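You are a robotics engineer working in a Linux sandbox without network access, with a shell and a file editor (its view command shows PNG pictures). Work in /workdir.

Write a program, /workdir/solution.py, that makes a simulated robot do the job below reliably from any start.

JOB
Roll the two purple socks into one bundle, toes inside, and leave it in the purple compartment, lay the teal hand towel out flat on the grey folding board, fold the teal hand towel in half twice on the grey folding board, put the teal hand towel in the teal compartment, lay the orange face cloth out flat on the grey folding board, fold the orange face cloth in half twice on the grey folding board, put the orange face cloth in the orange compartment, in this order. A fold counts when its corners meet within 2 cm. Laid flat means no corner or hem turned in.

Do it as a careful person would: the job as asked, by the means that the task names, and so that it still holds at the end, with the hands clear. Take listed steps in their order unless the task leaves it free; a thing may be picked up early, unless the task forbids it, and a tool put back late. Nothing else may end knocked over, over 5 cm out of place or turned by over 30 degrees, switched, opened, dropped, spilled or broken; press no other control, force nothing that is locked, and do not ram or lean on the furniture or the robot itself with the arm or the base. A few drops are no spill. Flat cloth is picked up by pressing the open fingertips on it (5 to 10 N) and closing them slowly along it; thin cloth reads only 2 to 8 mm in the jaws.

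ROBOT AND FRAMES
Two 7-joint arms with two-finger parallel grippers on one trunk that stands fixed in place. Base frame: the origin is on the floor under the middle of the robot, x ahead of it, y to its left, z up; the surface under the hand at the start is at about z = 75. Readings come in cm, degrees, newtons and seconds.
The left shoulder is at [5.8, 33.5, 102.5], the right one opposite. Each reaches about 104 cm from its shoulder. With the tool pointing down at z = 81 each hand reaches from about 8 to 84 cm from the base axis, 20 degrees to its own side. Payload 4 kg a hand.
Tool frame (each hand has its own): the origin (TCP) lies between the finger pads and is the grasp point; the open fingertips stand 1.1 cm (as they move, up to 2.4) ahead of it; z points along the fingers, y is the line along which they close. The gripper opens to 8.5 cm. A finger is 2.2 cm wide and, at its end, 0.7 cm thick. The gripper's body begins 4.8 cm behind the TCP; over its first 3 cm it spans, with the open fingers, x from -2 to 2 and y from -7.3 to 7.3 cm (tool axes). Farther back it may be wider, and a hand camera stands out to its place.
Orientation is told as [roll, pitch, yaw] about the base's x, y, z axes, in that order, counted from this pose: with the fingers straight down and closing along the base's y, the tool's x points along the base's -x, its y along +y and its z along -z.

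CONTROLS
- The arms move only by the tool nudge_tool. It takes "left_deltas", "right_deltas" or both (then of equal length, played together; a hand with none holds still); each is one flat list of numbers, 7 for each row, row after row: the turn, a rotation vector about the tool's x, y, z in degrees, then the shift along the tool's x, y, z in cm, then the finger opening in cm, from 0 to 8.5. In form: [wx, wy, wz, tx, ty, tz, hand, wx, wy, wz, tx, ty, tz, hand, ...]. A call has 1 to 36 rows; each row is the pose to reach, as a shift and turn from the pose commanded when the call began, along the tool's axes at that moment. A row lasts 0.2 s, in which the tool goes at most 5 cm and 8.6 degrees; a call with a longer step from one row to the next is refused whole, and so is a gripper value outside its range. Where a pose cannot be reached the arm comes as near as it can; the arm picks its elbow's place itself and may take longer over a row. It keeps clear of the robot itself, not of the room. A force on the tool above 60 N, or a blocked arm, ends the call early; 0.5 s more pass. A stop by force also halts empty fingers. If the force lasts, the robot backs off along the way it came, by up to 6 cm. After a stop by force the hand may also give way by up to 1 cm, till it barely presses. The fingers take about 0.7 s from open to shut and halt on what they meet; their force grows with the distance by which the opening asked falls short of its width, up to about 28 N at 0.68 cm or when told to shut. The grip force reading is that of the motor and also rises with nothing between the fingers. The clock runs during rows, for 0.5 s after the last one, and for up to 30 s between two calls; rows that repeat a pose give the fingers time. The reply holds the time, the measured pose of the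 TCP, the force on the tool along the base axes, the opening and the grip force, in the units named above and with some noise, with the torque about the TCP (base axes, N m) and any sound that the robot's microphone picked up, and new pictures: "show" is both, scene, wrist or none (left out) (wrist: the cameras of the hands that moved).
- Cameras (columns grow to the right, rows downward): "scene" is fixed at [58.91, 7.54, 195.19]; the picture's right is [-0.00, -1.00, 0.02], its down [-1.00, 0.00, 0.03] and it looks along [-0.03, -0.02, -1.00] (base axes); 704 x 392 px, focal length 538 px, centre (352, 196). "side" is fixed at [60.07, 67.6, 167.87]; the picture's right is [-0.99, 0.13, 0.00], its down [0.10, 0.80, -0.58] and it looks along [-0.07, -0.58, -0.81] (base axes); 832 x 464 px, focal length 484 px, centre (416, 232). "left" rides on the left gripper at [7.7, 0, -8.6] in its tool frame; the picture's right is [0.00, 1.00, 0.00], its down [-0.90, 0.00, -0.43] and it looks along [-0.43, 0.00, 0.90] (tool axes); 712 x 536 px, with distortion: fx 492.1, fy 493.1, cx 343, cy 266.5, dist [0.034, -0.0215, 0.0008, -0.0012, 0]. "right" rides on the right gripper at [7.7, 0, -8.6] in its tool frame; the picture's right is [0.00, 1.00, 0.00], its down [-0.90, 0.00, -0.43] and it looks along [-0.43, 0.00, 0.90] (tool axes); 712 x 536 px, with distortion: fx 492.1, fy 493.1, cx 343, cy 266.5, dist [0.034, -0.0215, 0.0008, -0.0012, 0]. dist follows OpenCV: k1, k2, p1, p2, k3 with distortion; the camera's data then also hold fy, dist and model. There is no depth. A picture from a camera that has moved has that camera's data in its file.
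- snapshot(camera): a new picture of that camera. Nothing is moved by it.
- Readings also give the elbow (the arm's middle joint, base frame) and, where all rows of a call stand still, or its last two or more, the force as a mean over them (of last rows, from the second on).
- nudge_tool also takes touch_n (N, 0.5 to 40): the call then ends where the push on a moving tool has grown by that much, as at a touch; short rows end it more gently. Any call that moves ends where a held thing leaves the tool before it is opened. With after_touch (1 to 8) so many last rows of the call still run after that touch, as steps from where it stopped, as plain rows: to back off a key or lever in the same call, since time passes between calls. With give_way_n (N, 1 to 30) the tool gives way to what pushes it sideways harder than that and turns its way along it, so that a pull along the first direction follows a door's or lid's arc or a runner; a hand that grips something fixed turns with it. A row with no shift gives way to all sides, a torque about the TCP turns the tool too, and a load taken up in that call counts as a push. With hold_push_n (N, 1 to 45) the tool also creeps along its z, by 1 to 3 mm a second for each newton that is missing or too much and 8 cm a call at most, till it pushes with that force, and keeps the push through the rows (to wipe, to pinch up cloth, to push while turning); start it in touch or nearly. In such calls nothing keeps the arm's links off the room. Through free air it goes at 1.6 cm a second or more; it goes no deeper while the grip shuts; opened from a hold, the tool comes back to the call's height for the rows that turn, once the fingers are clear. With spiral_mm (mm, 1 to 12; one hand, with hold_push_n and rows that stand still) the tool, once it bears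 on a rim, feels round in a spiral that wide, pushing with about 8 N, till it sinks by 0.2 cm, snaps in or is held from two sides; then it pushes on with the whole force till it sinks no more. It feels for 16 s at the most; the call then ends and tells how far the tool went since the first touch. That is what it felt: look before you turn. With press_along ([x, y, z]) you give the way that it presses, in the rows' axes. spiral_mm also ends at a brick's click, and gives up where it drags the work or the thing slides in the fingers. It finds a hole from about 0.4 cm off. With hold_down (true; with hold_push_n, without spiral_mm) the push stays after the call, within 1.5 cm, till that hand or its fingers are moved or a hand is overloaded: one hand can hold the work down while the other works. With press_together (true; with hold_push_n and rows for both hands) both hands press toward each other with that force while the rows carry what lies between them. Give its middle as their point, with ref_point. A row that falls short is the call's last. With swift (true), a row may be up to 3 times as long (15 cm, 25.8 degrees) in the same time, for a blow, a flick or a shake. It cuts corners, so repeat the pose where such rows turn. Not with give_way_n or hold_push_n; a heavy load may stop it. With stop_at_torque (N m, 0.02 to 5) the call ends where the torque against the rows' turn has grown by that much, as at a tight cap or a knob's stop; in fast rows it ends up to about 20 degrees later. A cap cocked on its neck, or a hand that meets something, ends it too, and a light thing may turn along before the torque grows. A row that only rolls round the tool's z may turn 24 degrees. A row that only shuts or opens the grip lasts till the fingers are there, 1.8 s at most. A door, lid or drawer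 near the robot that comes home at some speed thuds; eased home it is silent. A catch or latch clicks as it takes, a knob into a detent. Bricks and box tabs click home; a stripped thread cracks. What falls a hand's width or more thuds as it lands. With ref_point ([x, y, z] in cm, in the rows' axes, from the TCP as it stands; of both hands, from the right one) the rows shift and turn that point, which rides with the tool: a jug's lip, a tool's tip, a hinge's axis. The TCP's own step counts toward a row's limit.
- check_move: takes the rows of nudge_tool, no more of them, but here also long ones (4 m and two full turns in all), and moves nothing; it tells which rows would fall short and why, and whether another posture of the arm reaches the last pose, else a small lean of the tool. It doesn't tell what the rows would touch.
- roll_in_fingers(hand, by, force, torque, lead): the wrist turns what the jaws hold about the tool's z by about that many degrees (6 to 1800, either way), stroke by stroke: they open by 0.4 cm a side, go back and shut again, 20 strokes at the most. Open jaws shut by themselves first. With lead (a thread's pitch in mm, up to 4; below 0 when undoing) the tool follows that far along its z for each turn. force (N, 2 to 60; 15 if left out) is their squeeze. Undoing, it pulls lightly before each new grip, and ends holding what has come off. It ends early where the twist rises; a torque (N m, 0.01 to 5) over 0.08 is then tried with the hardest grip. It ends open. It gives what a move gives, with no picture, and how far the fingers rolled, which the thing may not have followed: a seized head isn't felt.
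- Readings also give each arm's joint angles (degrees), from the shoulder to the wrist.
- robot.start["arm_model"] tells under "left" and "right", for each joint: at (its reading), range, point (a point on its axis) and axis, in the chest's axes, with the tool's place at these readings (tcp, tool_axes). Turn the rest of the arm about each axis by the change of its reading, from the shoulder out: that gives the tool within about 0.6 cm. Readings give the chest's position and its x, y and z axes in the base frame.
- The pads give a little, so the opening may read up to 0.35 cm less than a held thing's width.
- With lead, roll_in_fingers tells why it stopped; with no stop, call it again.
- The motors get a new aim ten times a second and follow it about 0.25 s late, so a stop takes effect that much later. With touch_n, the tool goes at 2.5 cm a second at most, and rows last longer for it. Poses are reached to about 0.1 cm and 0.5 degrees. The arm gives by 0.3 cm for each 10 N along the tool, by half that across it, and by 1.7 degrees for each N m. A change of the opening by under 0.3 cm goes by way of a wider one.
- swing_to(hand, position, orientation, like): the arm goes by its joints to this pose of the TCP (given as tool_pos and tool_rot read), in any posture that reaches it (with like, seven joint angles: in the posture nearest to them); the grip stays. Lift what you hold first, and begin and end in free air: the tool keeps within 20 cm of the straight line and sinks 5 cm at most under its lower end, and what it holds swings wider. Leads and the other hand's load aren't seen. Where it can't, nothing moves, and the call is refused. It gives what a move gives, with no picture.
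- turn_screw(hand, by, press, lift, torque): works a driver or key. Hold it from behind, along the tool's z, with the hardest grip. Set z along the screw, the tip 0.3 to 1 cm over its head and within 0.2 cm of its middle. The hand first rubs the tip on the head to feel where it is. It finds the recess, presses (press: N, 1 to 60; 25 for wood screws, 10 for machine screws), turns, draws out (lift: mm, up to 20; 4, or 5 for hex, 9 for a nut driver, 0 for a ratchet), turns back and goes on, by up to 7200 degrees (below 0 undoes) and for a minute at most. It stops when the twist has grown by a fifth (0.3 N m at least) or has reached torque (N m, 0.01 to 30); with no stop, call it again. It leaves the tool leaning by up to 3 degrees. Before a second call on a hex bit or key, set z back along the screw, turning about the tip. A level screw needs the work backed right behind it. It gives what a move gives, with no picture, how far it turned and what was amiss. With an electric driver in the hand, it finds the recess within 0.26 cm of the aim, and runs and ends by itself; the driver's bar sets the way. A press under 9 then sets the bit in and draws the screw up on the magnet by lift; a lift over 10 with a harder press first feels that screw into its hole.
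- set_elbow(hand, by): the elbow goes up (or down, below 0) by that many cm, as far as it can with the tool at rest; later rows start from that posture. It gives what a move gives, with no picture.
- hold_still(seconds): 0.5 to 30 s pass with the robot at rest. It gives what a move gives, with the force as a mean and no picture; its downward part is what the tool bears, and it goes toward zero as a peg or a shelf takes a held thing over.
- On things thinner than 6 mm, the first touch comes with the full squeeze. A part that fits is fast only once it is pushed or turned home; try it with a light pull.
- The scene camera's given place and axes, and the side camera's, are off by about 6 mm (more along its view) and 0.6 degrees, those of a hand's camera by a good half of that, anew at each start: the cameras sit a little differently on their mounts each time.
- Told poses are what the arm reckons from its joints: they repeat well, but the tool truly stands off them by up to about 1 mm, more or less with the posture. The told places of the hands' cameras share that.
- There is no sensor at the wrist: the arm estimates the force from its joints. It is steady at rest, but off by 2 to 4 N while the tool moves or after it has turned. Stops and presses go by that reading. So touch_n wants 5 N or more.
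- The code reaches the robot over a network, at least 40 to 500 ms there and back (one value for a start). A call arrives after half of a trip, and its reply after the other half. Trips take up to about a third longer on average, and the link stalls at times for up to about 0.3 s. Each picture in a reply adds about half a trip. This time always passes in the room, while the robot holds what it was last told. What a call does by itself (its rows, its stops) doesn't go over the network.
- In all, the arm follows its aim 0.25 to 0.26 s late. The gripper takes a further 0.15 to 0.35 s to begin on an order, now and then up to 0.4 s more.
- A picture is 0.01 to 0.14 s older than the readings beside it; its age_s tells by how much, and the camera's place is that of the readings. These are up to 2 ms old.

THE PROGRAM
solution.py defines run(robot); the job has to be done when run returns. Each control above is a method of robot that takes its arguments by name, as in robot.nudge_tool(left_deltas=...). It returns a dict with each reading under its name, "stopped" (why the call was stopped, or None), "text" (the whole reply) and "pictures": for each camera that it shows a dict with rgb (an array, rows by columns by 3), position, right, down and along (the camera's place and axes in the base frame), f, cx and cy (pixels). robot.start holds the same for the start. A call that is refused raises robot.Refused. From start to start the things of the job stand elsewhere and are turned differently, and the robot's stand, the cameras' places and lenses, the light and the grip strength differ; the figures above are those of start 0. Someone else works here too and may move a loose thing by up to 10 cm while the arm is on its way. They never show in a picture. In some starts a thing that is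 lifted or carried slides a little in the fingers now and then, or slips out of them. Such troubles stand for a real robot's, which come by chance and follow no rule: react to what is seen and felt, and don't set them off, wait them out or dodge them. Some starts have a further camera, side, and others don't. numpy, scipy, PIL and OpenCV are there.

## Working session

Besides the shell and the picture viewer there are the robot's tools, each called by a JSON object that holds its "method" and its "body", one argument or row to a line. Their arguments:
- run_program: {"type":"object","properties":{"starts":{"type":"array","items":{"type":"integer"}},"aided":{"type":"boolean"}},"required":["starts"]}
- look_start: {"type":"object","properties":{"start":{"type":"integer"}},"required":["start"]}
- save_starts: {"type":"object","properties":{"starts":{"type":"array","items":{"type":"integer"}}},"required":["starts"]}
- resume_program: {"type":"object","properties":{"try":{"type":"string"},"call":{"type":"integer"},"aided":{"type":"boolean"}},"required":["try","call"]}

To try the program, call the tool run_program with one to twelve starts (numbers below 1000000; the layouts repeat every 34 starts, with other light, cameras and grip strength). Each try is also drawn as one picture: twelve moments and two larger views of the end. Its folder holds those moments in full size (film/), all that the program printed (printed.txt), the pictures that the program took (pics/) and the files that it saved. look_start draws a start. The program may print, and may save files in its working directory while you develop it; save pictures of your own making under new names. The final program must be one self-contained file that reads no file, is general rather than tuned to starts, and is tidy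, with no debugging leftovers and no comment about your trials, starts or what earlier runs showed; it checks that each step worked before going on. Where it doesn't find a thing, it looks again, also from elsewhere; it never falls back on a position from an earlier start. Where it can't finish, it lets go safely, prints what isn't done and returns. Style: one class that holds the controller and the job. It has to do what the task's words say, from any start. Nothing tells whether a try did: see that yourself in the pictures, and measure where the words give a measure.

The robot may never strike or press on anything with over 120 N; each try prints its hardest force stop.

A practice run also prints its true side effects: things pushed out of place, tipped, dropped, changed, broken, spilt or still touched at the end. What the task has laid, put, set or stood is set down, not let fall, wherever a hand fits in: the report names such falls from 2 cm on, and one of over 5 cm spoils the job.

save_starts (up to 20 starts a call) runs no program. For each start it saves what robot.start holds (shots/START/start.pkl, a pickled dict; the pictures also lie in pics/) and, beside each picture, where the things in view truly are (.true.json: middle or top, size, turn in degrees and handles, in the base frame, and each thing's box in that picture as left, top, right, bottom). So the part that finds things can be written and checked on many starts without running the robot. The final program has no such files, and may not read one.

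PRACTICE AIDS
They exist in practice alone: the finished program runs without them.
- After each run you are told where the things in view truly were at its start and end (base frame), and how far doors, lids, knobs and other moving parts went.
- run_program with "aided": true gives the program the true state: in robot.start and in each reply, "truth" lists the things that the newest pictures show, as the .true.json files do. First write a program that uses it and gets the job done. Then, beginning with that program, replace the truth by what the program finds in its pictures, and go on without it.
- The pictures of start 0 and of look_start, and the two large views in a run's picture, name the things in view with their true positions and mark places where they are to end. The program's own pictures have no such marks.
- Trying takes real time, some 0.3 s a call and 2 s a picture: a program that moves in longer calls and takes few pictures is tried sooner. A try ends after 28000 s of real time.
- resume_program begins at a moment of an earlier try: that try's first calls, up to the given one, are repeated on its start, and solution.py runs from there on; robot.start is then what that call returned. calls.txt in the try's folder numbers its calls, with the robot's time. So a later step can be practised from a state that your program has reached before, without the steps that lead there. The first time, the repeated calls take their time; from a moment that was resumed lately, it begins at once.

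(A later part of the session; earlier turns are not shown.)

{"method": "run_program", "body": {
  "starts": [104,105,108,109,110,111,112,113,114,115,116,121],
  "aided": true
}}

```text
start 104: the program ran to its end; ended at 909 s after 319 calls; force stops 0; side effects: face cloth is still touched; picture: runs/016_start104/film.png
truly, at the start (base frame, cm): purple compartment top [53.9, -45.0, 75.5], turned -90.0 degrees; purple sock middle [59.7, 6.7, 76.5], its own corners (two of the hem, then the upper outer ends) [[46.5, -7.2, 76.8], [67.6, 2.5, 76.3], [68.6, 24.9, 76.4], [60.5, 24.9, 76.7]], the middle of its top edge [57.6, 5.3, 76.4], 100% lying open; purple sock middle [72.5, 0.7, 76.5], its own corners (two of the hem, then the upper outer ends) [[59.3, -13.2, 76.8], [80.4, -3.5, 76.3], [81.4, 18.9, 76.4], [73.3, 18.9, 76.7]], the middle of its top edge [70.4, -0.7, 76.4], 100% lying open; teal hand towel middle [71.2, 38.8, 77.1], its own corners [[60.2, 48.6, 76.2], [61.8, 30.6, 75.7], [76.7, 29.5, 79.9], [80.2, 47.4, 77.6]], 36% lying open; grey folding board top [63.5, 3.8, 76.2], turned -90.0 degrees; teal compartment top [71.1, -36.5, 75.5], turned -90.0 degrees; orange face cloth middle [52.7, 40.0, 77.0], its own corners [[58.1, 47.6, 81.5], [47.3, 49.5, 76.6], [47.3, 35.1, 80.9], [57.4, 30.9, 75.7]], 45% lying open; orange compartment top [53.9, -29.3, 75.5], turned -90.0 degrees; cream wash tray middle [62.8, 39.6, 76.7], turned -94.0 degrees; grey folding board middle [63.5, 3.8, 75.6], turned -90.0 degrees
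truly, at the end (base frame, cm): purple compartment top [53.9, -44.9, 75.5], turned -90.0 degrees; purple sock middle [62.1, 68.4, 78.5], its own corners (two of the hem, then the upper outer ends) [[54.9, 62.2, 75.3], [65.2, 73.1, 75.1], [57.0, 77.9, 79.8], [55.4, 71.6, 79.5]], the middle of its top edge [65.2, 66.3, 77.7], 44% lying open; purple sock middle [52.2, -65.7, 77.8], its own corners (two of the hem, then the upper outer ends) [[43.6, -59.6, 75.2], [57.3, -70.4, 78.4], [57.0, -63.8, 77.4], [52.5, -61.1, 76.9]], the middle of its top edge [55.6, -64.3, 79.7], 38% lying open; teal hand towel middle [71.1, 38.8, 77.1], its own corners [[58.3, 47.6, 75.8], [61.8, 30.6, 75.6], [76.7, 29.5, 79.9], [80.2, 47.4, 77.5]], 37% lying open; grey folding board top [63.5, 3.8, 76.2], turned -90.0 degrees; teal compartment top [71.1, -36.5, 75.5], turned -90.0 degrees; orange face cloth middle [67.5, 1.0, 94.1], its own corners [[67.7, 12.4, 106.2], [67.7, -8.9, 105.2], [63.7, -11.3, 83.5], [64.0, 12.5, 83.7]], 21% lying open; orange compartment top [53.9, -29.2, 75.5], turned -90.0 degrees; grey folding board middle [63.5, 3.8, 75.6], turned -90.0 degrees; cream wash tray middle [62.8, 39.5, 76.7], turned -94.0 degrees; wooden linen sorter middle [62.5, -36.5, 76.6], turned -90.0 degrees

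start 105: the program ran to its end; ended at 751 s after 249 calls; force stops 0; side effects: none; picture: runs/016_start105/film.png
truly, at the start (base frame, cm): purple compartment top [48.9, -50.0, 75.5], turned -90.0 degrees; purple sock middle [54.7, 1.7, 76.5], its own corners (two of the hem, then the upper outer ends) [[41.5, -12.2, 76.8], [62.6, -2.5, 76.3], [63.6, 19.9, 76.4], [55.5, 19.9, 76.7]], the middle of its top edge [52.6, 0.3, 76.4], 100% lying open; purple sock middle [67.5, -4.3, 76.5], its own corners (two of the hem, then the upper outer ends) [[54.3, -18.2, 76.8], [75.4, -8.5, 76.3], [76.4, 13.9, 76.4], [68.3, 13.9, 76.7]], the middle of its top edge [65.4, -5.7, 76.4], 100% lying open; teal hand towel middle [67.1, 35.2, 77.1], its own corners [[55.5, 44.2, 76.2], [58.4, 26.4, 75.7], [73.3, 26.3, 79.9], [75.6, 44.4, 77.6]], 35% lying open; grey folding board top [58.5, -1.2, 76.2], turned -90.0 degrees; teal compartment top [66.1, -41.5, 75.5], turned -90.0 degrees; orange face cloth middle [48.6, 35.1, 77.0], its own corners [[53.4, 43.0, 81.5], [42.5, 44.1, 76.6], [43.6, 29.8, 80.9], [53.9, 26.4, 75.7]], 44% lying open; orange compartment top [48.9, -34.3, 75.5], turned -90.0 degrees; grey folding board middle [58.5, -1.2, 75.6], turned -90.0 degrees; cream wash tray middle [58.7, 35.3, 76.7], turned -89.0 degrees; wooden linen sorter middle [57.5, -41.5, 76.6], turned -90.0 degrees
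truly, at the end (base frame, cm): purple compartment top [48.9, -50.0, 75.5], turned -90.0 degrees; purple sock middle [57.8, 65.0, 79.2], its own corners (two of the hem, then the upper outer ends) [[54.6, 59.4, 76.6], [59.7, 69.7, 75.7], [54.0, 71.9, 79.7], [53.4, 65.9, 82.5]], the middle of its top edge [57.6, 61.9, 80.1], 37% lying open; purple sock middle [44.9, -72.8, 77.7], its own corners (two of the hem, then the upper outer ends) [[35.5, -69.3, 75.2], [42.5, -78.9, 77.7], [51.5, -69.5, 77.2], [46.7, -67.9, 77.1]], the middle of its top edge [46.9, -72.4, 79.7], 46% lying open; teal hand towel middle [47.3, -2.1, 77.6], its own corners [[44.1, -13.2, 77.6], [41.8, 8.3, 76.6], [47.3, -15.6, 76.5], [49.3, -14.8, 77.8]], 33% lying open; grey folding board top [58.5, -1.2, 76.2], turned -90.0 degrees; teal compartment top [66.1, -41.5, 75.5], turned -90.0 degrees; orange face cloth middle [48.9, 35.0, 76.9], its own corners [[56.3, 43.3, 80.9], [42.5, 44.1, 76.5], [43.6, 29.8, 80.8], [53.9, 26.3, 75.6]], 49% lying open; orange compartment top [48.9, -34.3, 75.5], turned -90.0 degrees; grey folding board middle [58.5, -1.2, 75.6], turned -90.0 degrees; cream wash tray middle [58.7, 35.3, 76.7], turned -89.0 degrees; wooden linen sorter middle [57.5, -41.5, 76.6], turned -90.0 degrees

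start 108: the program ran to its end; ended at 769 s after 268 calls; force stops 1, the hardest at 67 N; side effects: none; picture: runs/016_start108/film.png
truly, at the start (base frame, cm): purple compartment top [43.9, -50.0, 75.5], turned -90.0 degrees; purple sock middle [49.7, 1.7, 76.5], its own corners (two of the hem, then the upper outer ends) [[36.5, -12.2, 76.8], [57.6, -2.5, 76.3], [58.6, 19.9, 76.4], [50.5, 19.9, 76.7]], the middle of its top edge [47.6, 0.3, 76.4], 100% lying open; purple sock middle [62.5, -4.3, 76.5], its own corners (two of the hem, then the upper outer ends) [[49.3, -18.2, 76.8], [70.4, -8.5, 76.3], [71.4, 13.9, 76.4], [63.3, 13.9, 76.7]], the middle of its top edge [60.4, -5.7, 76.4], 100% lying open; teal hand towel middle [62.5, 34.1, 77.1], its own corners [[50.6, 42.9, 76.2], [53.9, 25.1, 75.7], [68.8, 25.3, 79.9], [70.7, 43.5, 77.6]], 36% lying open; grey folding board top [53.5, -1.2, 76.2], turned -90.0 degrees; teal compartment top [61.1, -41.5, 75.5], turned -90.0 degrees; orange face cloth middle [43.9, 33.6, 77.0], its own corners [[48.6, 41.6, 81.5], [37.7, 42.5, 76.6], [39.1, 28.3, 80.9], [49.4, 25.0, 75.7]], 45% lying open; orange compartment top [43.9, -34.3, 75.5], turned -90.0 degrees; cream wash tray middle [54.0, 34.1, 76.7], turned -88.0 degrees; grey folding board middle [53.5, -1.2, 75.6], turned -90.0 degrees; wooden linen sorter middle [52.5, -41.5, 76.6], turned -90.0 degrees
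truly, at the end (base frame, cm): purple compartment top [43.9, -50.0, 75.5], turned -90.0 degrees; purple sock middle [50.5, 65.8, 80.6], its own corners (two of the hem, then the upper outer ends) [[48.5, 59.5, 76.2], [54.8, 70.9, 77.1], [45.1, 72.0, 79.3], [45.3, 65.1, 79.7]], the middle of its top edge [53.2, 63.8, 80.8], 38% lying open; purple sock middle [40.6, -72.3, 77.6], its own corners (two of the hem, then the upper outer ends) [[29.8, -69.9, 75.1], [40.4, -78.3, 77.6], [46.5, -69.0, 77.6], [41.5, -67.5, 77.1]], the middle of its top edge [42.9, -71.5, 79.7], 42% lying open; teal hand towel middle [60.7, -43.9, 76.8], its own corners [[54.3, -53.5, 76.7], [54.9, -54.0, 76.7], [56.7, -54.1, 75.9], [55.7, -51.4, 75.9]], 28% lying open; grey folding board top [53.5, -1.2, 76.2], turned -90.0 degrees; teal compartment top [61.1, -41.5, 75.5], turned -90.0 degrees; orange face cloth middle [44.3, 33.6, 76.9], its own corners [[51.3, 42.0, 81.0], [37.7, 42.5, 76.5], [39.0, 28.3, 80.8], [49.4, 25.0, 75.6]], 50% lying open; orange compartment top [43.9, -34.3, 75.5], turned -90.0 degrees; cream wash tray middle [54.0, 34.1, 76.7], turned -88.0 degrees; purple end cap middle [58.0, -69.0, 77.4], turned -90.0 degrees; wooden linen sorter middle [52.5, -41.5, 76.6], turned -90.0 degrees; bristle barrel middle [58.0, -78.0, 81.2], turned -90.0 degrees; air diffuser middle [45.0, -69.0, 76.9], turned -90.0 degrees; mica sleeve middle [45.0, -78.0, 80.0], turned -90.0 degrees; folded grey t-shirt middle [42.1, 70.0, 78.1], turned -89.0 degrees; folded grey t-shirt middle [41.6, 69.4, 76.0], turned -91.0 degrees

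start 109: the program ran to its end; ended at 689 s after 239 calls; force stops 0; side effects: none; picture: runs/016_start109/film.png
truly, at the start (base frame, cm): purple compartment top [53.9, -40.0, 75.5], turned -90.0 degrees; purple sock middle [59.7, 11.7, 76.5], its own corners (two of the hem, then the upper outer ends) [[46.5, -2.2, 76.8], [67.6, 7.5, 76.3], [68.6, 29.9, 76.4], [60.5, 29.9, 76.7]], the middle of its top edge [57.6, 10.3, 76.4], 100% lying open; purple sock middle [72.5, 5.7, 76.5], its own corners (two of the hem, then the upper outer ends) [[59.3, -8.2, 76.8], [80.4, 1.5, 76.3], [81.4, 23.9, 76.4], [73.3, 23.9, 76.7]], the middle of its top edge [70.4, 4.3, 76.4], 100% lying open; teal hand towel middle [70.2, 44.9, 77.1], its own corners [[58.7, 54.3, 76.2], [61.1, 36.3, 75.7], [76.0, 35.9, 79.9], [78.8, 53.9, 77.6]], 36% lying open; grey folding board top [63.5, 8.8, 76.2], turned -90.0 degrees; teal compartment top [71.1, -31.5, 75.5], turned -90.0 degrees; orange face cloth middle [51.6, 45.3, 77.0], its own corners [[56.7, 53.1, 81.5], [45.8, 54.5, 76.6], [46.5, 40.2, 80.9], [56.7, 36.4, 75.7]], 44% lying open; orange compartment top [53.9, -24.3, 75.5], turned -90.0 degrees; cream wash tray middle [61.7, 45.3, 76.7], turned -91.0 degrees; grey folding board middle [63.5, 8.8, 75.6], turned -90.0 degrees; folded grey t-shirt middle [52.1, 80.0, 78.1], turned -89.0 degrees
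truly, at the end (base frame, cm): purple compartment top [53.9, -40.0, 75.5], turned -90.0 degrees; purple sock middle [64.3, 75.2, 78.7], its own corners (two of the hem, then the upper outer ends) [[59.6, 70.2, 77.2], [62.8, 76.5, 75.1], [61.8, 81.4, 81.5], [62.7, 76.3, 83.4]], the middle of its top edge [66.9, 72.5, 80.8], 43% lying open; purple sock middle [51.6, -61.7, 77.8], its own corners (two of the hem, then the upper outer ends) [[41.3, -61.7, 75.6], [55.9, -66.5, 81.2], [56.1, -58.7, 78.0], [51.2, -57.1, 76.6]], the middle of its top edge [54.2, -59.1, 79.1], 38% lying open; teal hand towel middle [59.8, 10.8, 77.1], its own corners [[68.4, -8.8, 76.5], [50.8, -6.3, 76.7], [47.1, 22.3, 76.6], [64.8, 18.6, 76.5]], 70% lying open; grey folding board top [63.5, 8.8, 76.2], turned -90.0 degrees; teal compartment top [71.1, -31.5, 75.5], turned -90.0 degrees; orange face cloth middle [52.0, 45.2, 76.9], its own corners [[59.5, 53.3, 80.8], [45.8, 54.4, 76.5], [46.5, 40.2, 80.8], [57.8, 36.4, 75.6]], 50% lying open; orange compartment top [53.9, -24.3, 75.5], turned -90.0 degrees; cream wash tray middle [61.7, 45.2, 76.7], turned -91.0 degrees; wooden linen sorter middle [62.5, -31.5, 76.6], turned -90.0 degrees; grey folding board middle [63.5, 8.8, 75.6], turned -90.0 degrees

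start 110: the program ran to its end; ended at 860 s after 273 calls; force stops 0; side effects: fold board is still touched; face cloth is still touched; picture: runs/016_start110/film.png
truly, at the start (base frame, cm): purple compartment top [48.9, -50.0, 75.5], turned -90.0 degrees; purple sock middle [53.8, 1.5, 76.5], its own corners (two of the hem, then the upper outer ends) [[40.8, -12.6, 76.8], [61.7, -2.5, 76.3], [62.2, 19.9, 76.4], [54.1, 19.7, 76.7]], the middle of its top edge [51.7, 0.1, 76.4], 100% lying open; purple sock middle [66.7, -4.2, 76.5], its own corners (two of the hem, then the upper outer ends) [[53.8, -18.4, 76.8], [74.6, -8.3, 76.3], [75.2, 14.1, 76.4], [67.1, 14.0, 76.7]], the middle of its top edge [64.6, -5.7, 76.4], 100% lying open; teal hand towel middle [65.9, 32.3, 77.1], its own corners [[54.4, 41.4, 76.2], [57.1, 23.5, 75.7], [72.0, 23.3, 79.9], [74.4, 41.4, 77.6]], 36% lying open; grey folding board top [57.6, -1.3, 76.2], turned -89.0 degrees; teal compartment top [66.1, -41.5, 75.5], turned -90.0 degrees; orange face cloth middle [47.4, 32.3, 77.0], its own corners [[52.3, 40.2, 81.5], [41.4, 41.4, 76.6], [42.4, 27.1, 80.9], [52.6, 23.6, 75.7]], 43% lying open; orange compartment top [48.9, -34.3, 75.5], turned -90.0 degrees; cream wash tray middle [57.5, 32.5, 76.7], turned -90.0 degrees; grey folding board middle [57.6, -1.3, 75.6], turned -89.0 degrees; wooden linen sorter middle [57.5, -41.5, 76.6], turned -90.0 degrees; folded grey t-shirt middle [47.1, 70.0, 78.1], turned -89.0 degrees; folded grey t-shirt middle [46.6, 69.4, 76.0], turned -91.0 degrees
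truly, at the end (base frame, cm): purple compartment top [48.9, -50.0, 75.5], turned -90.0 degrees; purple sock middle [53.5, 65.2, 80.7], its own corners (two of the hem, then the upper outer ends) [[49.3, 60.0, 76.8], [60.4, 68.7, 78.4], [49.6, 72.3, 79.8], [49.3, 66.5, 79.3]], the middle of its top edge [57.6, 63.1, 80.4], 38% lying open; purple sock middle [45.8, -71.9, 77.6], its own corners (two of the hem, then the upper outer ends) [[35.9, -69.6, 75.3], [45.8, -77.8, 78.7], [52.2, -68.5, 76.9], [47.4, -66.6, 77.0]], the middle of its top edge [46.3, -70.6, 79.0], 45% lying open; teal hand towel middle [65.9, 32.2, 77.1], its own corners [[52.6, 40.4, 75.8], [57.0, 23.5, 75.6], [72.0, 23.3, 79.9], [74.4, 41.4, 77.5]], 37% lying open; grey folding board top [57.6, -1.3, 76.2], turned -89.0 degrees; teal compartment top [66.1, -41.5, 75.5], turned -90.0 degrees; orange face cloth middle [45.4, 0.8, 77.2], its own corners [[39.7, -14.5, 76.4], [41.3, 7.1, 79.1], [41.2, 13.5, 78.6], [54.4, 0.3, 77.7]], 44% lying open; orange compartment top [48.9, -34.3, 75.5], turned -90.0 degrees; grey folding board middle [57.6, -1.3, 75.6], turned -89.0 degrees; wooden linen sorter middle [57.5, -41.5, 76.6], turned -90.0 degrees; cream wash tray middle [57.5, 32.5, 76.7], turned -90.0 degrees

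start 111: the program ran to its end; ended at 792 s after 280 calls; force stops 0; side effects: none; picture: runs/016_start111/film.png
truly, at the start (base frame, cm): purple compartment top [43.9, -45.0, 75.5], turned -90.0 degrees; purple sock middle [49.7, 6.7, 76.5], its own corners (two of the hem, then the upper outer ends) [[36.5, -7.2, 76.8], [57.6, 2.5, 76.3], [58.6, 24.9, 76.4], [50.5, 24.9, 76.7]], the middle of its top edge [47.6, 5.3, 76.4], 100% lying open; purple sock middle [62.5, 0.7, 76.5], its own corners (two of the hem, then the upper outer ends) [[49.3, -13.2, 76.8], [70.4, -3.5, 76.3], [71.4, 18.9, 76.4], [63.3, 18.9, 76.7]], the middle of its top edge [60.4, -0.7, 76.4], 100% lying open; teal hand towel middle [62.8, 36.9, 77.1], its own corners [[51.5, 46.4, 76.2], [53.7, 28.5, 75.7], [68.6, 27.8, 79.9], [71.6, 45.8, 77.6]], 36% lying open; grey folding board top [53.5, 3.8, 76.2], turned -90.0 degrees; teal compartment top [61.1, -36.5, 75.5], turned -90.0 degrees; orange face cloth middle [44.3, 37.6, 77.0], its own corners [[49.4, 45.3, 81.5], [38.6, 46.8, 76.6], [39.1, 32.5, 80.9], [49.2, 28.7, 75.7]], 45% lying open; orange compartment top [43.9, -29.3, 75.5], turned -90.0 degrees; cream wash tray middle [54.4, 37.4, 76.7], turned -92.0 degrees; grey folding board middle [53.5, 3.8, 75.6], turned -90.0 degrees; wooden linen sorter middle [52.5, -36.5, 76.6], turned -90.0 degrees
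truly, at the end (base frame, cm): purple compartment top [43.9, -44.9, 75.5], turned -90.0 degrees; purple sock middle [52.0, 70.7, 79.4], its own corners (two of the hem, then the upper outer ends) [[47.2, 64.9, 76.7], [53.1, 73.2, 75.1], [45.4, 77.0, 79.6], [46.5, 70.8, 80.6]], the middle of its top edge [54.6, 67.6, 78.9], 44% lying open; purple sock middle [40.6, -66.6, 77.7], its own corners (two of the hem, then the upper outer ends) [[34.6, -60.5, 75.3], [39.6, -73.9, 77.5], [44.4, -63.9, 78.5], [39.0, -64.2, 76.6]], the middle of its top edge [41.7, -66.6, 79.7], 36% lying open; teal hand towel middle [44.4, -6.0, 77.5], its own corners [[38.3, -16.2, 77.5], [38.9, -15.2, 78.8], [38.9, -15.2, 76.5], [38.8, -15.7, 77.0]], 27% lying open; grey folding board top [53.5, 3.8, 76.2], turned -90.0 degrees; teal compartment top [61.1, -36.5, 75.5], turned -90.0 degrees; orange face cloth middle [44.6, 37.5, 76.9], its own corners [[52.0, 45.5, 81.0], [38.6, 46.8, 76.5], [39.1, 32.5, 80.8], [51.3, 28.6, 75.7]], 51% lying open; orange compartment top [43.9, -29.2, 75.5], turned -90.0 degrees; cream wash tray middle [54.4, 37.4, 76.7], turned -92.0 degrees; grey folding board middle [53.5, 3.8, 75.6], turned -90.0 degrees; wooden linen sorter middle [52.5, -36.5, 76.6], turned -90.0 degrees; folded grey t-shirt middle [42.1, 75.0, 78.1], turned -89.0 degrees; folded grey t-shirt middle [41.6, 74.4, 76.0], turned -91.0 degrees

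start 112: the program ran to its end; ended at 730 s after 233 calls; force stops 0; side effects: hand towel is still touched; picture: runs/016_start112/film.png
truly, at the start (base frame, cm): purple compartment top [53.9, -45.0, 75.5], turned -90.0 degrees; purple sock middle [59.7, 6.7, 76.5], its own corners (two of the hem, then the upper outer ends) [[46.5, -7.2, 76.8], [67.6, 2.5, 76.3], [68.6, 24.9, 76.4], [60.5, 24.9, 76.7]], the middle of its top edge [57.6, 5.3, 76.4], 100% lying open; purple sock middle [72.5, 0.7, 76.5], its own corners (two of the hem, then the upper outer ends) [[59.3, -13.2, 76.8], [80.4, -3.5, 76.3], [81.4, 18.9, 76.4], [73.3, 18.9, 76.7]], the middle of its top edge [70.4, -0.7, 76.4], 100% lying open; teal hand towel middle [71.0, 37.8, 77.1], its own corners [[60.5, 48.1, 76.2], [61.2, 30.1, 75.7], [76.0, 28.3, 79.9], [80.4, 46.0, 77.6]], 36% lying open; grey folding board top [63.5, 3.8, 76.2], turned -90.0 degrees; teal compartment top [71.1, -36.5, 75.5], turned -90.0 degrees; orange face cloth middle [52.6, 39.9, 77.0], its own corners [[58.3, 47.2, 81.5], [47.6, 49.6, 76.6], [47.0, 35.3, 80.9], [56.8, 30.6, 75.7]], 45% lying open; orange compartment top [53.9, -29.3, 75.5], turned -90.0 degrees; grey folding board middle [63.5, 3.8, 75.6], turned -90.0 degrees; cream wash tray middle [62.6, 38.9, 76.7], turned -96.0 degrees; wooden linen sorter middle [62.5, -36.5, 76.6], turned -90.0 degrees
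truly, at the end (base frame, cm): purple compartment top [53.9, -45.0, 75.5], turned -90.0 degrees; purple sock middle [61.2, 71.9, 80.6], its own corners (two of the hem, then the upper outer ends) [[61.8, 65.9, 76.6], [61.0, 73.2, 79.2], [56.0, 77.4, 79.3], [56.4, 72.2, 83.0]], the middle of its top edge [62.1, 69.6, 82.5], 37% lying open; purple sock middle [49.4, -68.1, 77.3], its own corners (two of the hem, then the upper outer ends) [[38.3, -66.5, 74.9], [47.8, -74.7, 79.5], [56.0, -61.4, 77.0], [49.4, -64.1, 77.1]], the middle of its top edge [50.5, -68.2, 78.2], 52% lying open; teal hand towel middle [58.3, 6.3, 77.4], its own corners [[68.2, 21.4, 76.5], [50.8, 15.7, 76.5], [52.9, -10.7, 77.9], [64.8, -13.6, 76.7]], 61% lying open; grey folding board top [63.5, 3.8, 76.2], turned -90.0 degrees; teal compartment top [71.1, -36.5, 75.5], turned -90.0 degrees; orange face cloth middle [52.8, 39.6, 76.9], its own corners [[61.1, 47.3, 80.9], [47.5, 49.5, 76.5], [46.9, 35.2, 80.8], [57.1, 30.4, 75.6]], 50% lying open; orange compartment top [53.9, -29.3, 75.5], turned -90.0 degrees; grey folding board middle [63.5, 3.8, 75.6], turned -90.0 degrees; cream wash tray middle [62.5, 38.8, 76.7], turned -97.0 degrees; wooden linen sorter middle [62.5, -36.5, 76.6], turned -90.0 degrees

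start 113: the program ran to its end; ended at 879 s after 323 calls; force stops 0; side effects: face cloth is still touched; picture: runs/016_start113/film.png
truly, at the start (base frame, cm): purple compartment top [58.9, -45.0, 75.5], turned -90.0 degrees; purple sock middle [64.0, 6.5, 76.5], its own corners (two of the hem, then the upper outer ends) [[50.5, -7.1, 76.8], [71.7, 2.1, 76.3], [73.2, 24.5, 76.4], [65.1, 24.6, 76.7]], the middle of its top edge [61.9, 5.1, 76.4], 100% lying open; purple sock middle [76.7, 0.3, 76.5], its own corners (two of the hem, then the upper outer ends) [[63.2, -13.4, 76.8], [84.4, -4.1, 76.3], [85.9, 18.2, 76.4], [77.8, 18.4, 76.7]], the middle of its top edge [74.5, -1.1, 76.4], 100% lying open; teal hand towel middle [74.1, 38.0, 77.1], its own corners [[62.1, 46.6, 76.2], [65.6, 28.9, 75.7], [80.5, 29.3, 79.9], [82.2, 47.5, 77.6]], 35% lying open; grey folding board top [67.7, 3.5, 76.2], turned -91.0 degrees; teal compartment top [76.1, -36.5, 75.5], turned -90.0 degrees; orange face cloth middle [55.6, 37.3, 77.0], its own corners [[60.1, 45.3, 81.5], [49.2, 46.1, 76.6], [50.7, 31.9, 80.9], [61.1, 28.7, 75.7]], 44% lying open; orange compartment top [58.9, -29.3, 75.5], turned -90.0 degrees; cream wash tray middle [65.6, 37.9, 76.7], turned -88.0 degrees; grey folding board middle [67.7, 3.5, 75.6], turned -91.0 degrees
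truly, at the end (base frame, cm): purple compartment top [58.8, -45.0, 75.5], turned -90.0 degrees; purple sock middle [70.7, 70.2, 77.2], its own corners (two of the hem, then the upper outer ends) [[65.9, 60.9, 75.7], [69.2, 70.2, 75.8], [62.8, 76.5, 80.3], [65.4, 71.6, 81.0]], the middle of its top edge [74.9, 68.7, 75.8], 55% lying open; purple sock middle [54.5, -66.2, 77.5], its own corners (two of the hem, then the upper outer ends) [[45.8, -62.4, 75.6], [57.1, -72.4, 80.9], [57.7, -63.3, 76.4], [51.6, -63.8, 75.7]], the middle of its top edge [56.7, -64.7, 78.1], 39% lying open; teal hand towel middle [74.0, 37.9, 77.1], its own corners [[60.2, 45.5, 75.8], [65.6, 28.9, 75.6], [80.5, 29.4, 79.8], [82.2, 47.5, 77.5]], 36% lying open; grey folding board top [67.7, 3.6, 76.2], turned -91.0 degrees; teal compartment top [76.0, -36.5, 75.5], turned -90.0 degrees; orange face cloth middle [72.0, 1.1, 105.2], its own corners [[72.5, 0.4, 107.1], [70.5, -9.8, 108.5], [73.1, -8.9, 103.4], [70.8, 5.0, 109.8]], 19% lying open; orange compartment top [58.8, -29.3, 75.5], turned -90.0 degrees; grey folding board middle [67.7, 3.6, 75.6], turned -91.0 degrees; cream wash tray middle [65.6, 37.9, 76.7], turned -88.0 degrees; wooden linen sorter middle [67.4, -36.5, 76.6], turned -90.0 degrees

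start 114: the program ran to its end; ended at 953 s after 284 calls; force stops 0; side effects: none; picture: runs/016_start114/film.png
truly, at the start (base frame, cm): purple compartment top [58.9, -45.0, 75.5], turned -90.0 degrees; purple sock middle [64.7, 6.7, 76.5], its own corners (two of the hem, then the upper outer ends) [[51.5, -7.2, 76.8], [72.6, 2.5, 76.3], [73.6, 24.9, 76.4], [65.5, 24.9, 76.7]], the middle of its top edge [62.6, 5.3, 76.4], 100% lying open; purple sock middle [77.5, 0.7, 76.5], its own corners (two of the hem, then the upper outer ends) [[64.3, -13.2, 76.8], [85.4, -3.5, 76.3], [86.4, 18.9, 76.4], [78.3, 18.9, 76.7]], the middle of its top edge [75.4, -0.7, 76.4], 100% lying open; teal hand towel middle [77.6, 40.0, 77.1], its own corners [[65.7, 48.7, 76.2], [69.0, 30.9, 75.7], [83.9, 31.3, 79.9], [85.7, 49.4, 77.6]], 36% lying open; grey folding board top [68.5, 3.8, 76.2], turned -90.0 degrees; teal compartment top [76.1, -36.5, 75.5], turned -90.0 degrees; orange face cloth middle [59.0, 39.3, 77.0], its own corners [[63.7, 47.4, 81.5], [52.7, 48.2, 76.6], [54.2, 34.0, 80.9], [64.6, 30.8, 75.7]], 45% lying open; orange compartment top [58.9, -29.3, 75.5], turned -90.0 degrees; cream wash tray middle [69.1, 39.9, 76.7], turned -88.0 degrees; grey folding board middle [68.5, 3.8, 75.6], turned -90.0 degrees
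truly, at the end (base frame, cm): purple compartment top [58.9, -45.0, 75.5], turned -90.0 degrees; purple sock middle [67.5, 70.0, 79.9], its own corners (two of the hem, then the upper outer ends) [[66.1, 66.7, 79.4], [66.8, 72.4, 79.5], [62.8, 76.6, 80.1], [62.0, 72.2, 81.5]], the middle of its top edge [68.2, 65.9, 82.9], 30% lying open; purple sock middle [53.0, -67.9, 76.9], its own corners (two of the hem, then the upper outer ends) [[44.1, -63.1, 73.6], [50.4, -75.1, 77.6], [61.7, -63.1, 77.7], [56.0, -61.9, 76.8]], the middle of its top edge [52.4, -68.9, 78.4], 57% lying open; teal hand towel middle [77.5, 39.9, 77.1], its own corners [[64.1, 47.7, 75.7], [68.8, 30.9, 75.7], [83.9, 31.3, 79.8], [85.7, 49.4, 77.5]], 37% lying open; grey folding board top [68.5, 3.8, 76.2], turned -90.0 degrees; teal compartment top [76.1, -36.5, 75.5], turned -90.0 degrees; orange face cloth middle [53.4, -0.1, 78.1], its own corners [[51.7, -11.7, 76.5], [53.6, -10.8, 77.4], [51.6, 12.3, 77.9], [63.8, -0.1, 77.2]], 34% lying open; orange compartment top [58.9, -29.3, 75.5], turned -90.0 degrees; grey folding board middle [68.5, 3.8, 75.6], turned -90.0 degrees; wooden linen sorter middle [67.5, -36.5, 76.6], turned -90.0 degrees; cream wash tray middle [69.1, 39.9, 76.7], turned -88.0 degrees

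start 115: the program ran to its end; ended at 480 s after 155 calls; force stops 0; side effects: none; picture: runs/016_start115/film.png
truly, at the start (base frame, cm): purple compartment top [53.9, -50.0, 75.5], turned -90.0 degrees; purple sock middle [59.7, 1.7, 76.5], its own corners (two of the hem, then the upper outer ends) [[46.5, -12.2, 76.8], [67.6, -2.5, 76.3], [68.6, 19.9, 76.4], [60.5, 19.9, 76.7]], the middle of its top edge [57.6, 0.3, 76.4], 100% lying open; purple sock middle [72.5, -4.3, 76.5], its own corners (two of the hem, then the upper outer ends) [[59.3, -18.2, 76.8], [80.4, -8.5, 76.3], [81.4, 13.9, 76.4], [73.3, 13.9, 76.7]], the middle of its top edge [70.4, -5.7, 76.4], 100% lying open; teal hand towel middle [71.0, 34.4, 77.1], its own corners [[59.8, 43.9, 76.2], [61.8, 26.0, 75.7], [76.7, 25.2, 79.9], [79.9, 43.2, 77.6]], 36% lying open; grey folding board top [63.5, -1.2, 76.2], turned -90.0 degrees; teal compartment top [71.1, -41.5, 75.5], turned -90.0 degrees; orange face cloth middle [52.5, 35.1, 77.0], its own corners [[57.7, 42.8, 81.5], [46.9, 44.5, 76.6], [47.3, 30.2, 80.9], [57.4, 26.2, 75.7]], 44% lying open; orange compartment top [53.9, -34.3, 75.5], turned -90.0 degrees; cream wash tray middle [62.6, 34.9, 76.7], turned -92.0 degrees; grey folding board middle [63.5, -1.2, 75.6], turned -90.0 degrees
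truly, at the end (base frame, cm): purple compartment top [53.9, -50.0, 75.5], turned -90.0 degrees; purple sock middle [62.3, 65.1, 79.2], its own corners (two of the hem, then the upper outer ends) [[52.9, 66.3, 80.4], [68.3, 64.7, 75.1], [59.5, 73.7, 79.4], [58.8, 68.0, 81.1]], the middle of its top edge [64.2, 59.8, 79.2], 45% lying open; purple sock middle [71.1, -6.4, 76.6], its own corners (two of the hem, then the upper outer ends) [[60.2, -18.0, 76.4], [77.1, -11.9, 76.3], [79.2, 10.1, 76.4], [71.0, 10.3, 76.7]], the middle of its top edge [68.5, -8.7, 77.8], 89% lying open; teal hand towel middle [71.2, -43.2, 77.2], its own corners [[64.6, -53.0, 75.9], [66.7, -53.7, 75.9], [66.8, -52.5, 75.9], [68.4, -50.4, 75.9]], 26% lying open; grey folding board top [63.5, -1.1, 76.2], turned -90.0 degrees; teal compartment top [71.1, -41.5, 75.5], turned -90.0 degrees; orange face cloth middle [52.9, 35.1, 76.9], its own corners [[60.3, 43.0, 81.0], [46.9, 44.5, 76.5], [47.2, 30.1, 80.7], [57.4, 26.2, 75.6]], 49% lying open; orange compartment top [53.9, -34.3, 75.5], turned -90.0 degrees; cream wash tray middle [62.6, 34.9, 76.7], turned -92.0 degrees; wooden linen sorter middle [62.5, -41.5, 76.6], turned -90.0 degrees; purple end cap middle [68.0, -69.0, 77.4], turned -90.0 degrees; air diffuser middle [55.0, -69.0, 76.9], turned -90.0 degrees; folded grey t-shirt middle [52.1, 70.0, 78.1], turned -89.0 degrees; folded grey t-shirt middle [51.6, 69.4, 76.0], turned -91.0 degrees

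start 116: the program ran to its end; ended at 936 s after 290 calls; force stops 0; side effects: face cloth is still touched; picture: runs/016_start116/film.png
truly, at the start (base frame, cm): purple compartment top [43.9, -45.0, 75.5], turned -90.0 degrees; purple sock middle [49.7, 6.7, 76.5], its own corners (two of the hem, then the upper outer ends) [[36.5, -7.2, 76.8], [57.6, 2.5, 76.3], [58.6, 24.9, 76.4], [50.5, 24.9, 76.7]], the middle of its top edge [47.6, 5.3, 76.4], 100% lying open; purple sock middle [62.5, 0.7, 76.5], its own corners (two of the hem, then the upper outer ends) [[49.3, -13.2, 76.8], [70.4, -3.5, 76.3], [71.4, 18.9, 76.4], [63.3, 18.9, 76.7]], the middle of its top edge [60.4, -0.7, 76.4], 100% lying open; teal hand towel middle [59.0, 38.0, 77.1], its own corners [[47.2, 46.8, 76.2], [50.4, 29.0, 75.7], [65.3, 29.2, 79.9], [67.3, 47.4, 77.6]], 36% lying open; grey folding board top [53.5, 3.8, 76.2], turned -90.0 degrees; teal compartment top [61.1, -36.5, 75.5], turned -90.0 degrees; orange face cloth middle [40.5, 37.5, 77.0], its own corners [[45.2, 45.5, 81.5], [34.2, 46.4, 76.6], [35.6, 32.2, 80.9], [45.9, 28.9, 75.7]], 44% lying open; orange compartment top [43.9, -29.3, 75.5], turned -90.0 degrees; grey folding board middle [53.5, 3.8, 75.6], turned -90.0 degrees; cream wash tray middle [50.6, 38.0, 76.7], turned -88.0 degrees; wooden linen sorter middle [52.5, -36.5, 76.6], turned -90.0 degrees
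truly, at the end (base frame, cm): purple compartment top [43.9, -44.9, 75.5], turned -90.0 degrees; purple sock middle [53.9, 69.0, 78.2], its own corners (two of the hem, then the upper outer ends) [[49.0, 64.7, 75.1], [52.8, 72.2, 75.1], [49.0, 75.9, 79.9], [48.9, 70.1, 81.6]], the middle of its top edge [55.5, 65.4, 77.6], 43% lying open; purple sock middle [40.7, -66.5, 77.4], its own corners (two of the hem, then the upper outer ends) [[31.5, -59.4, 75.2], [37.3, -72.0, 77.9], [46.8, -64.8, 77.0], [43.1, -61.3, 76.7]], the middle of its top edge [42.4, -66.4, 80.2], 50% lying open; teal hand towel middle [58.9, 37.9, 77.1], its own corners [[45.5, 45.7, 75.7], [50.4, 29.0, 75.6], [65.3, 29.2, 79.9], [67.3, 47.4, 77.5]], 36% lying open; grey folding board top [53.5, 3.8, 76.2], turned -90.0 degrees; teal compartment top [61.1, -36.5, 75.5], turned -90.0 degrees; orange face cloth middle [40.9, 1.1, 77.4], its own corners [[45.0, 9.8, 76.5], [38.7, -11.2, 77.7], [40.5, -10.4, 76.5], [47.0, 8.3, 78.0]], 30% lying open; orange compartment top [43.9, -29.2, 75.5], turned -90.0 degrees; grey folding board middle [53.5, 3.8, 75.6], turned -90.0 degrees; cream wash tray middle [50.6, 38.0, 76.7], turned -88.0 degrees; wooden linen sorter middle [52.5, -36.5, 76.6], turned -90.0 degrees

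start 121: the program ran to its end; ended at 758 s after 258 calls; force stops 0; side effects: hand towel is still touched; picture: runs/016_start121/film.png
truly, at the start (base frame, cm): purple compartment top [53.9, -35.0, 75.5], turned -90.0 degrees; purple sock middle [59.7, 16.7, 76.5], its own corners (two of the hem, then the upper outer ends) [[46.5, 2.8, 76.8], [67.6, 12.5, 76.3], [68.6, 34.9, 76.4], [60.5, 34.9, 76.7]], the middle of its top edge [57.6, 15.3, 76.4], 100% lying open; purple sock middle [72.5, 10.7, 76.5], its own corners (two of the hem, then the upper outer ends) [[59.3, -3.2, 76.8], [80.4, 6.5, 76.3], [81.4, 28.9, 76.4], [73.3, 28.9, 76.7]], the middle of its top edge [70.4, 9.3, 76.4], 100% lying open; teal hand towel middle [70.4, 49.7, 77.1], its own corners [[59.0, 59.1, 76.2], [61.4, 41.2, 75.7], [76.3, 40.7, 79.9], [79.1, 58.7, 77.6]], 36% lying open; grey folding board top [63.5, 13.8, 76.2], turned -90.0 degrees; teal compartment top [71.1, -26.5, 75.5], turned -90.0 degrees; orange face cloth middle [51.9, 50.1, 77.0], its own corners [[56.9, 57.9, 81.5], [46.0, 59.3, 76.6], [46.7, 45.0, 80.9], [56.9, 41.3, 75.7]], 45% lying open; orange compartment top [53.9, -19.3, 75.5], turned -90.0 degrees; cream wash tray middle [62.0, 50.1, 76.7], turned -91.0 degrees; grey folding board middle [63.5, 13.8, 75.6], turned -90.0 degrees
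truly, at the end (base frame, cm): purple compartment top [53.9, -35.0, 75.5], turned -90.0 degrees; purple sock middle [61.6, 80.8, 80.3], its own corners (two of the hem, then the upper outer ends) [[58.9, 74.4, 76.1], [64.1, 81.5, 76.4], [58.8, 88.0, 79.7], [56.3, 82.6, 79.6]], the middle of its top edge [63.6, 79.6, 80.8], 37% lying open; purple sock middle [49.9, -57.0, 77.5], its own corners (two of the hem, then the upper outer ends) [[41.3, -53.6, 75.4], [54.2, -61.9, 77.6], [55.6, -51.5, 77.1], [49.9, -53.0, 76.8]], the middle of its top edge [48.6, -58.5, 79.8], 43% lying open; teal hand towel middle [50.8, 15.1, 77.5], its own corners [[56.6, -0.2, 78.5], [49.9, -6.4, 78.9], [57.4, 28.7, 80.4], [46.7, 32.3, 76.5]], 47% lying open; grey folding board top [63.5, 13.8, 76.2], turned -90.0 degrees; teal compartment top [71.1, -26.5, 75.5], turned -90.0 degrees; orange face cloth middle [52.3, 49.8, 76.9], its own corners [[61.1, 58.3, 80.0], [46.0, 59.3, 76.5], [46.7, 45.0, 80.8], [59.9, 39.1, 79.9]], 54% lying open; orange compartment top [53.9, -19.3, 75.5], turned -90.0 degrees; grey folding board middle [63.5, 13.8, 75.6], turned -90.0 degrees; cream wash tray middle [61.9, 50.0, 76.7], turned -91.0 degrees; wooden linen sorter middle [62.5, -26.5, 76.6], turned -90.0 degrees
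```

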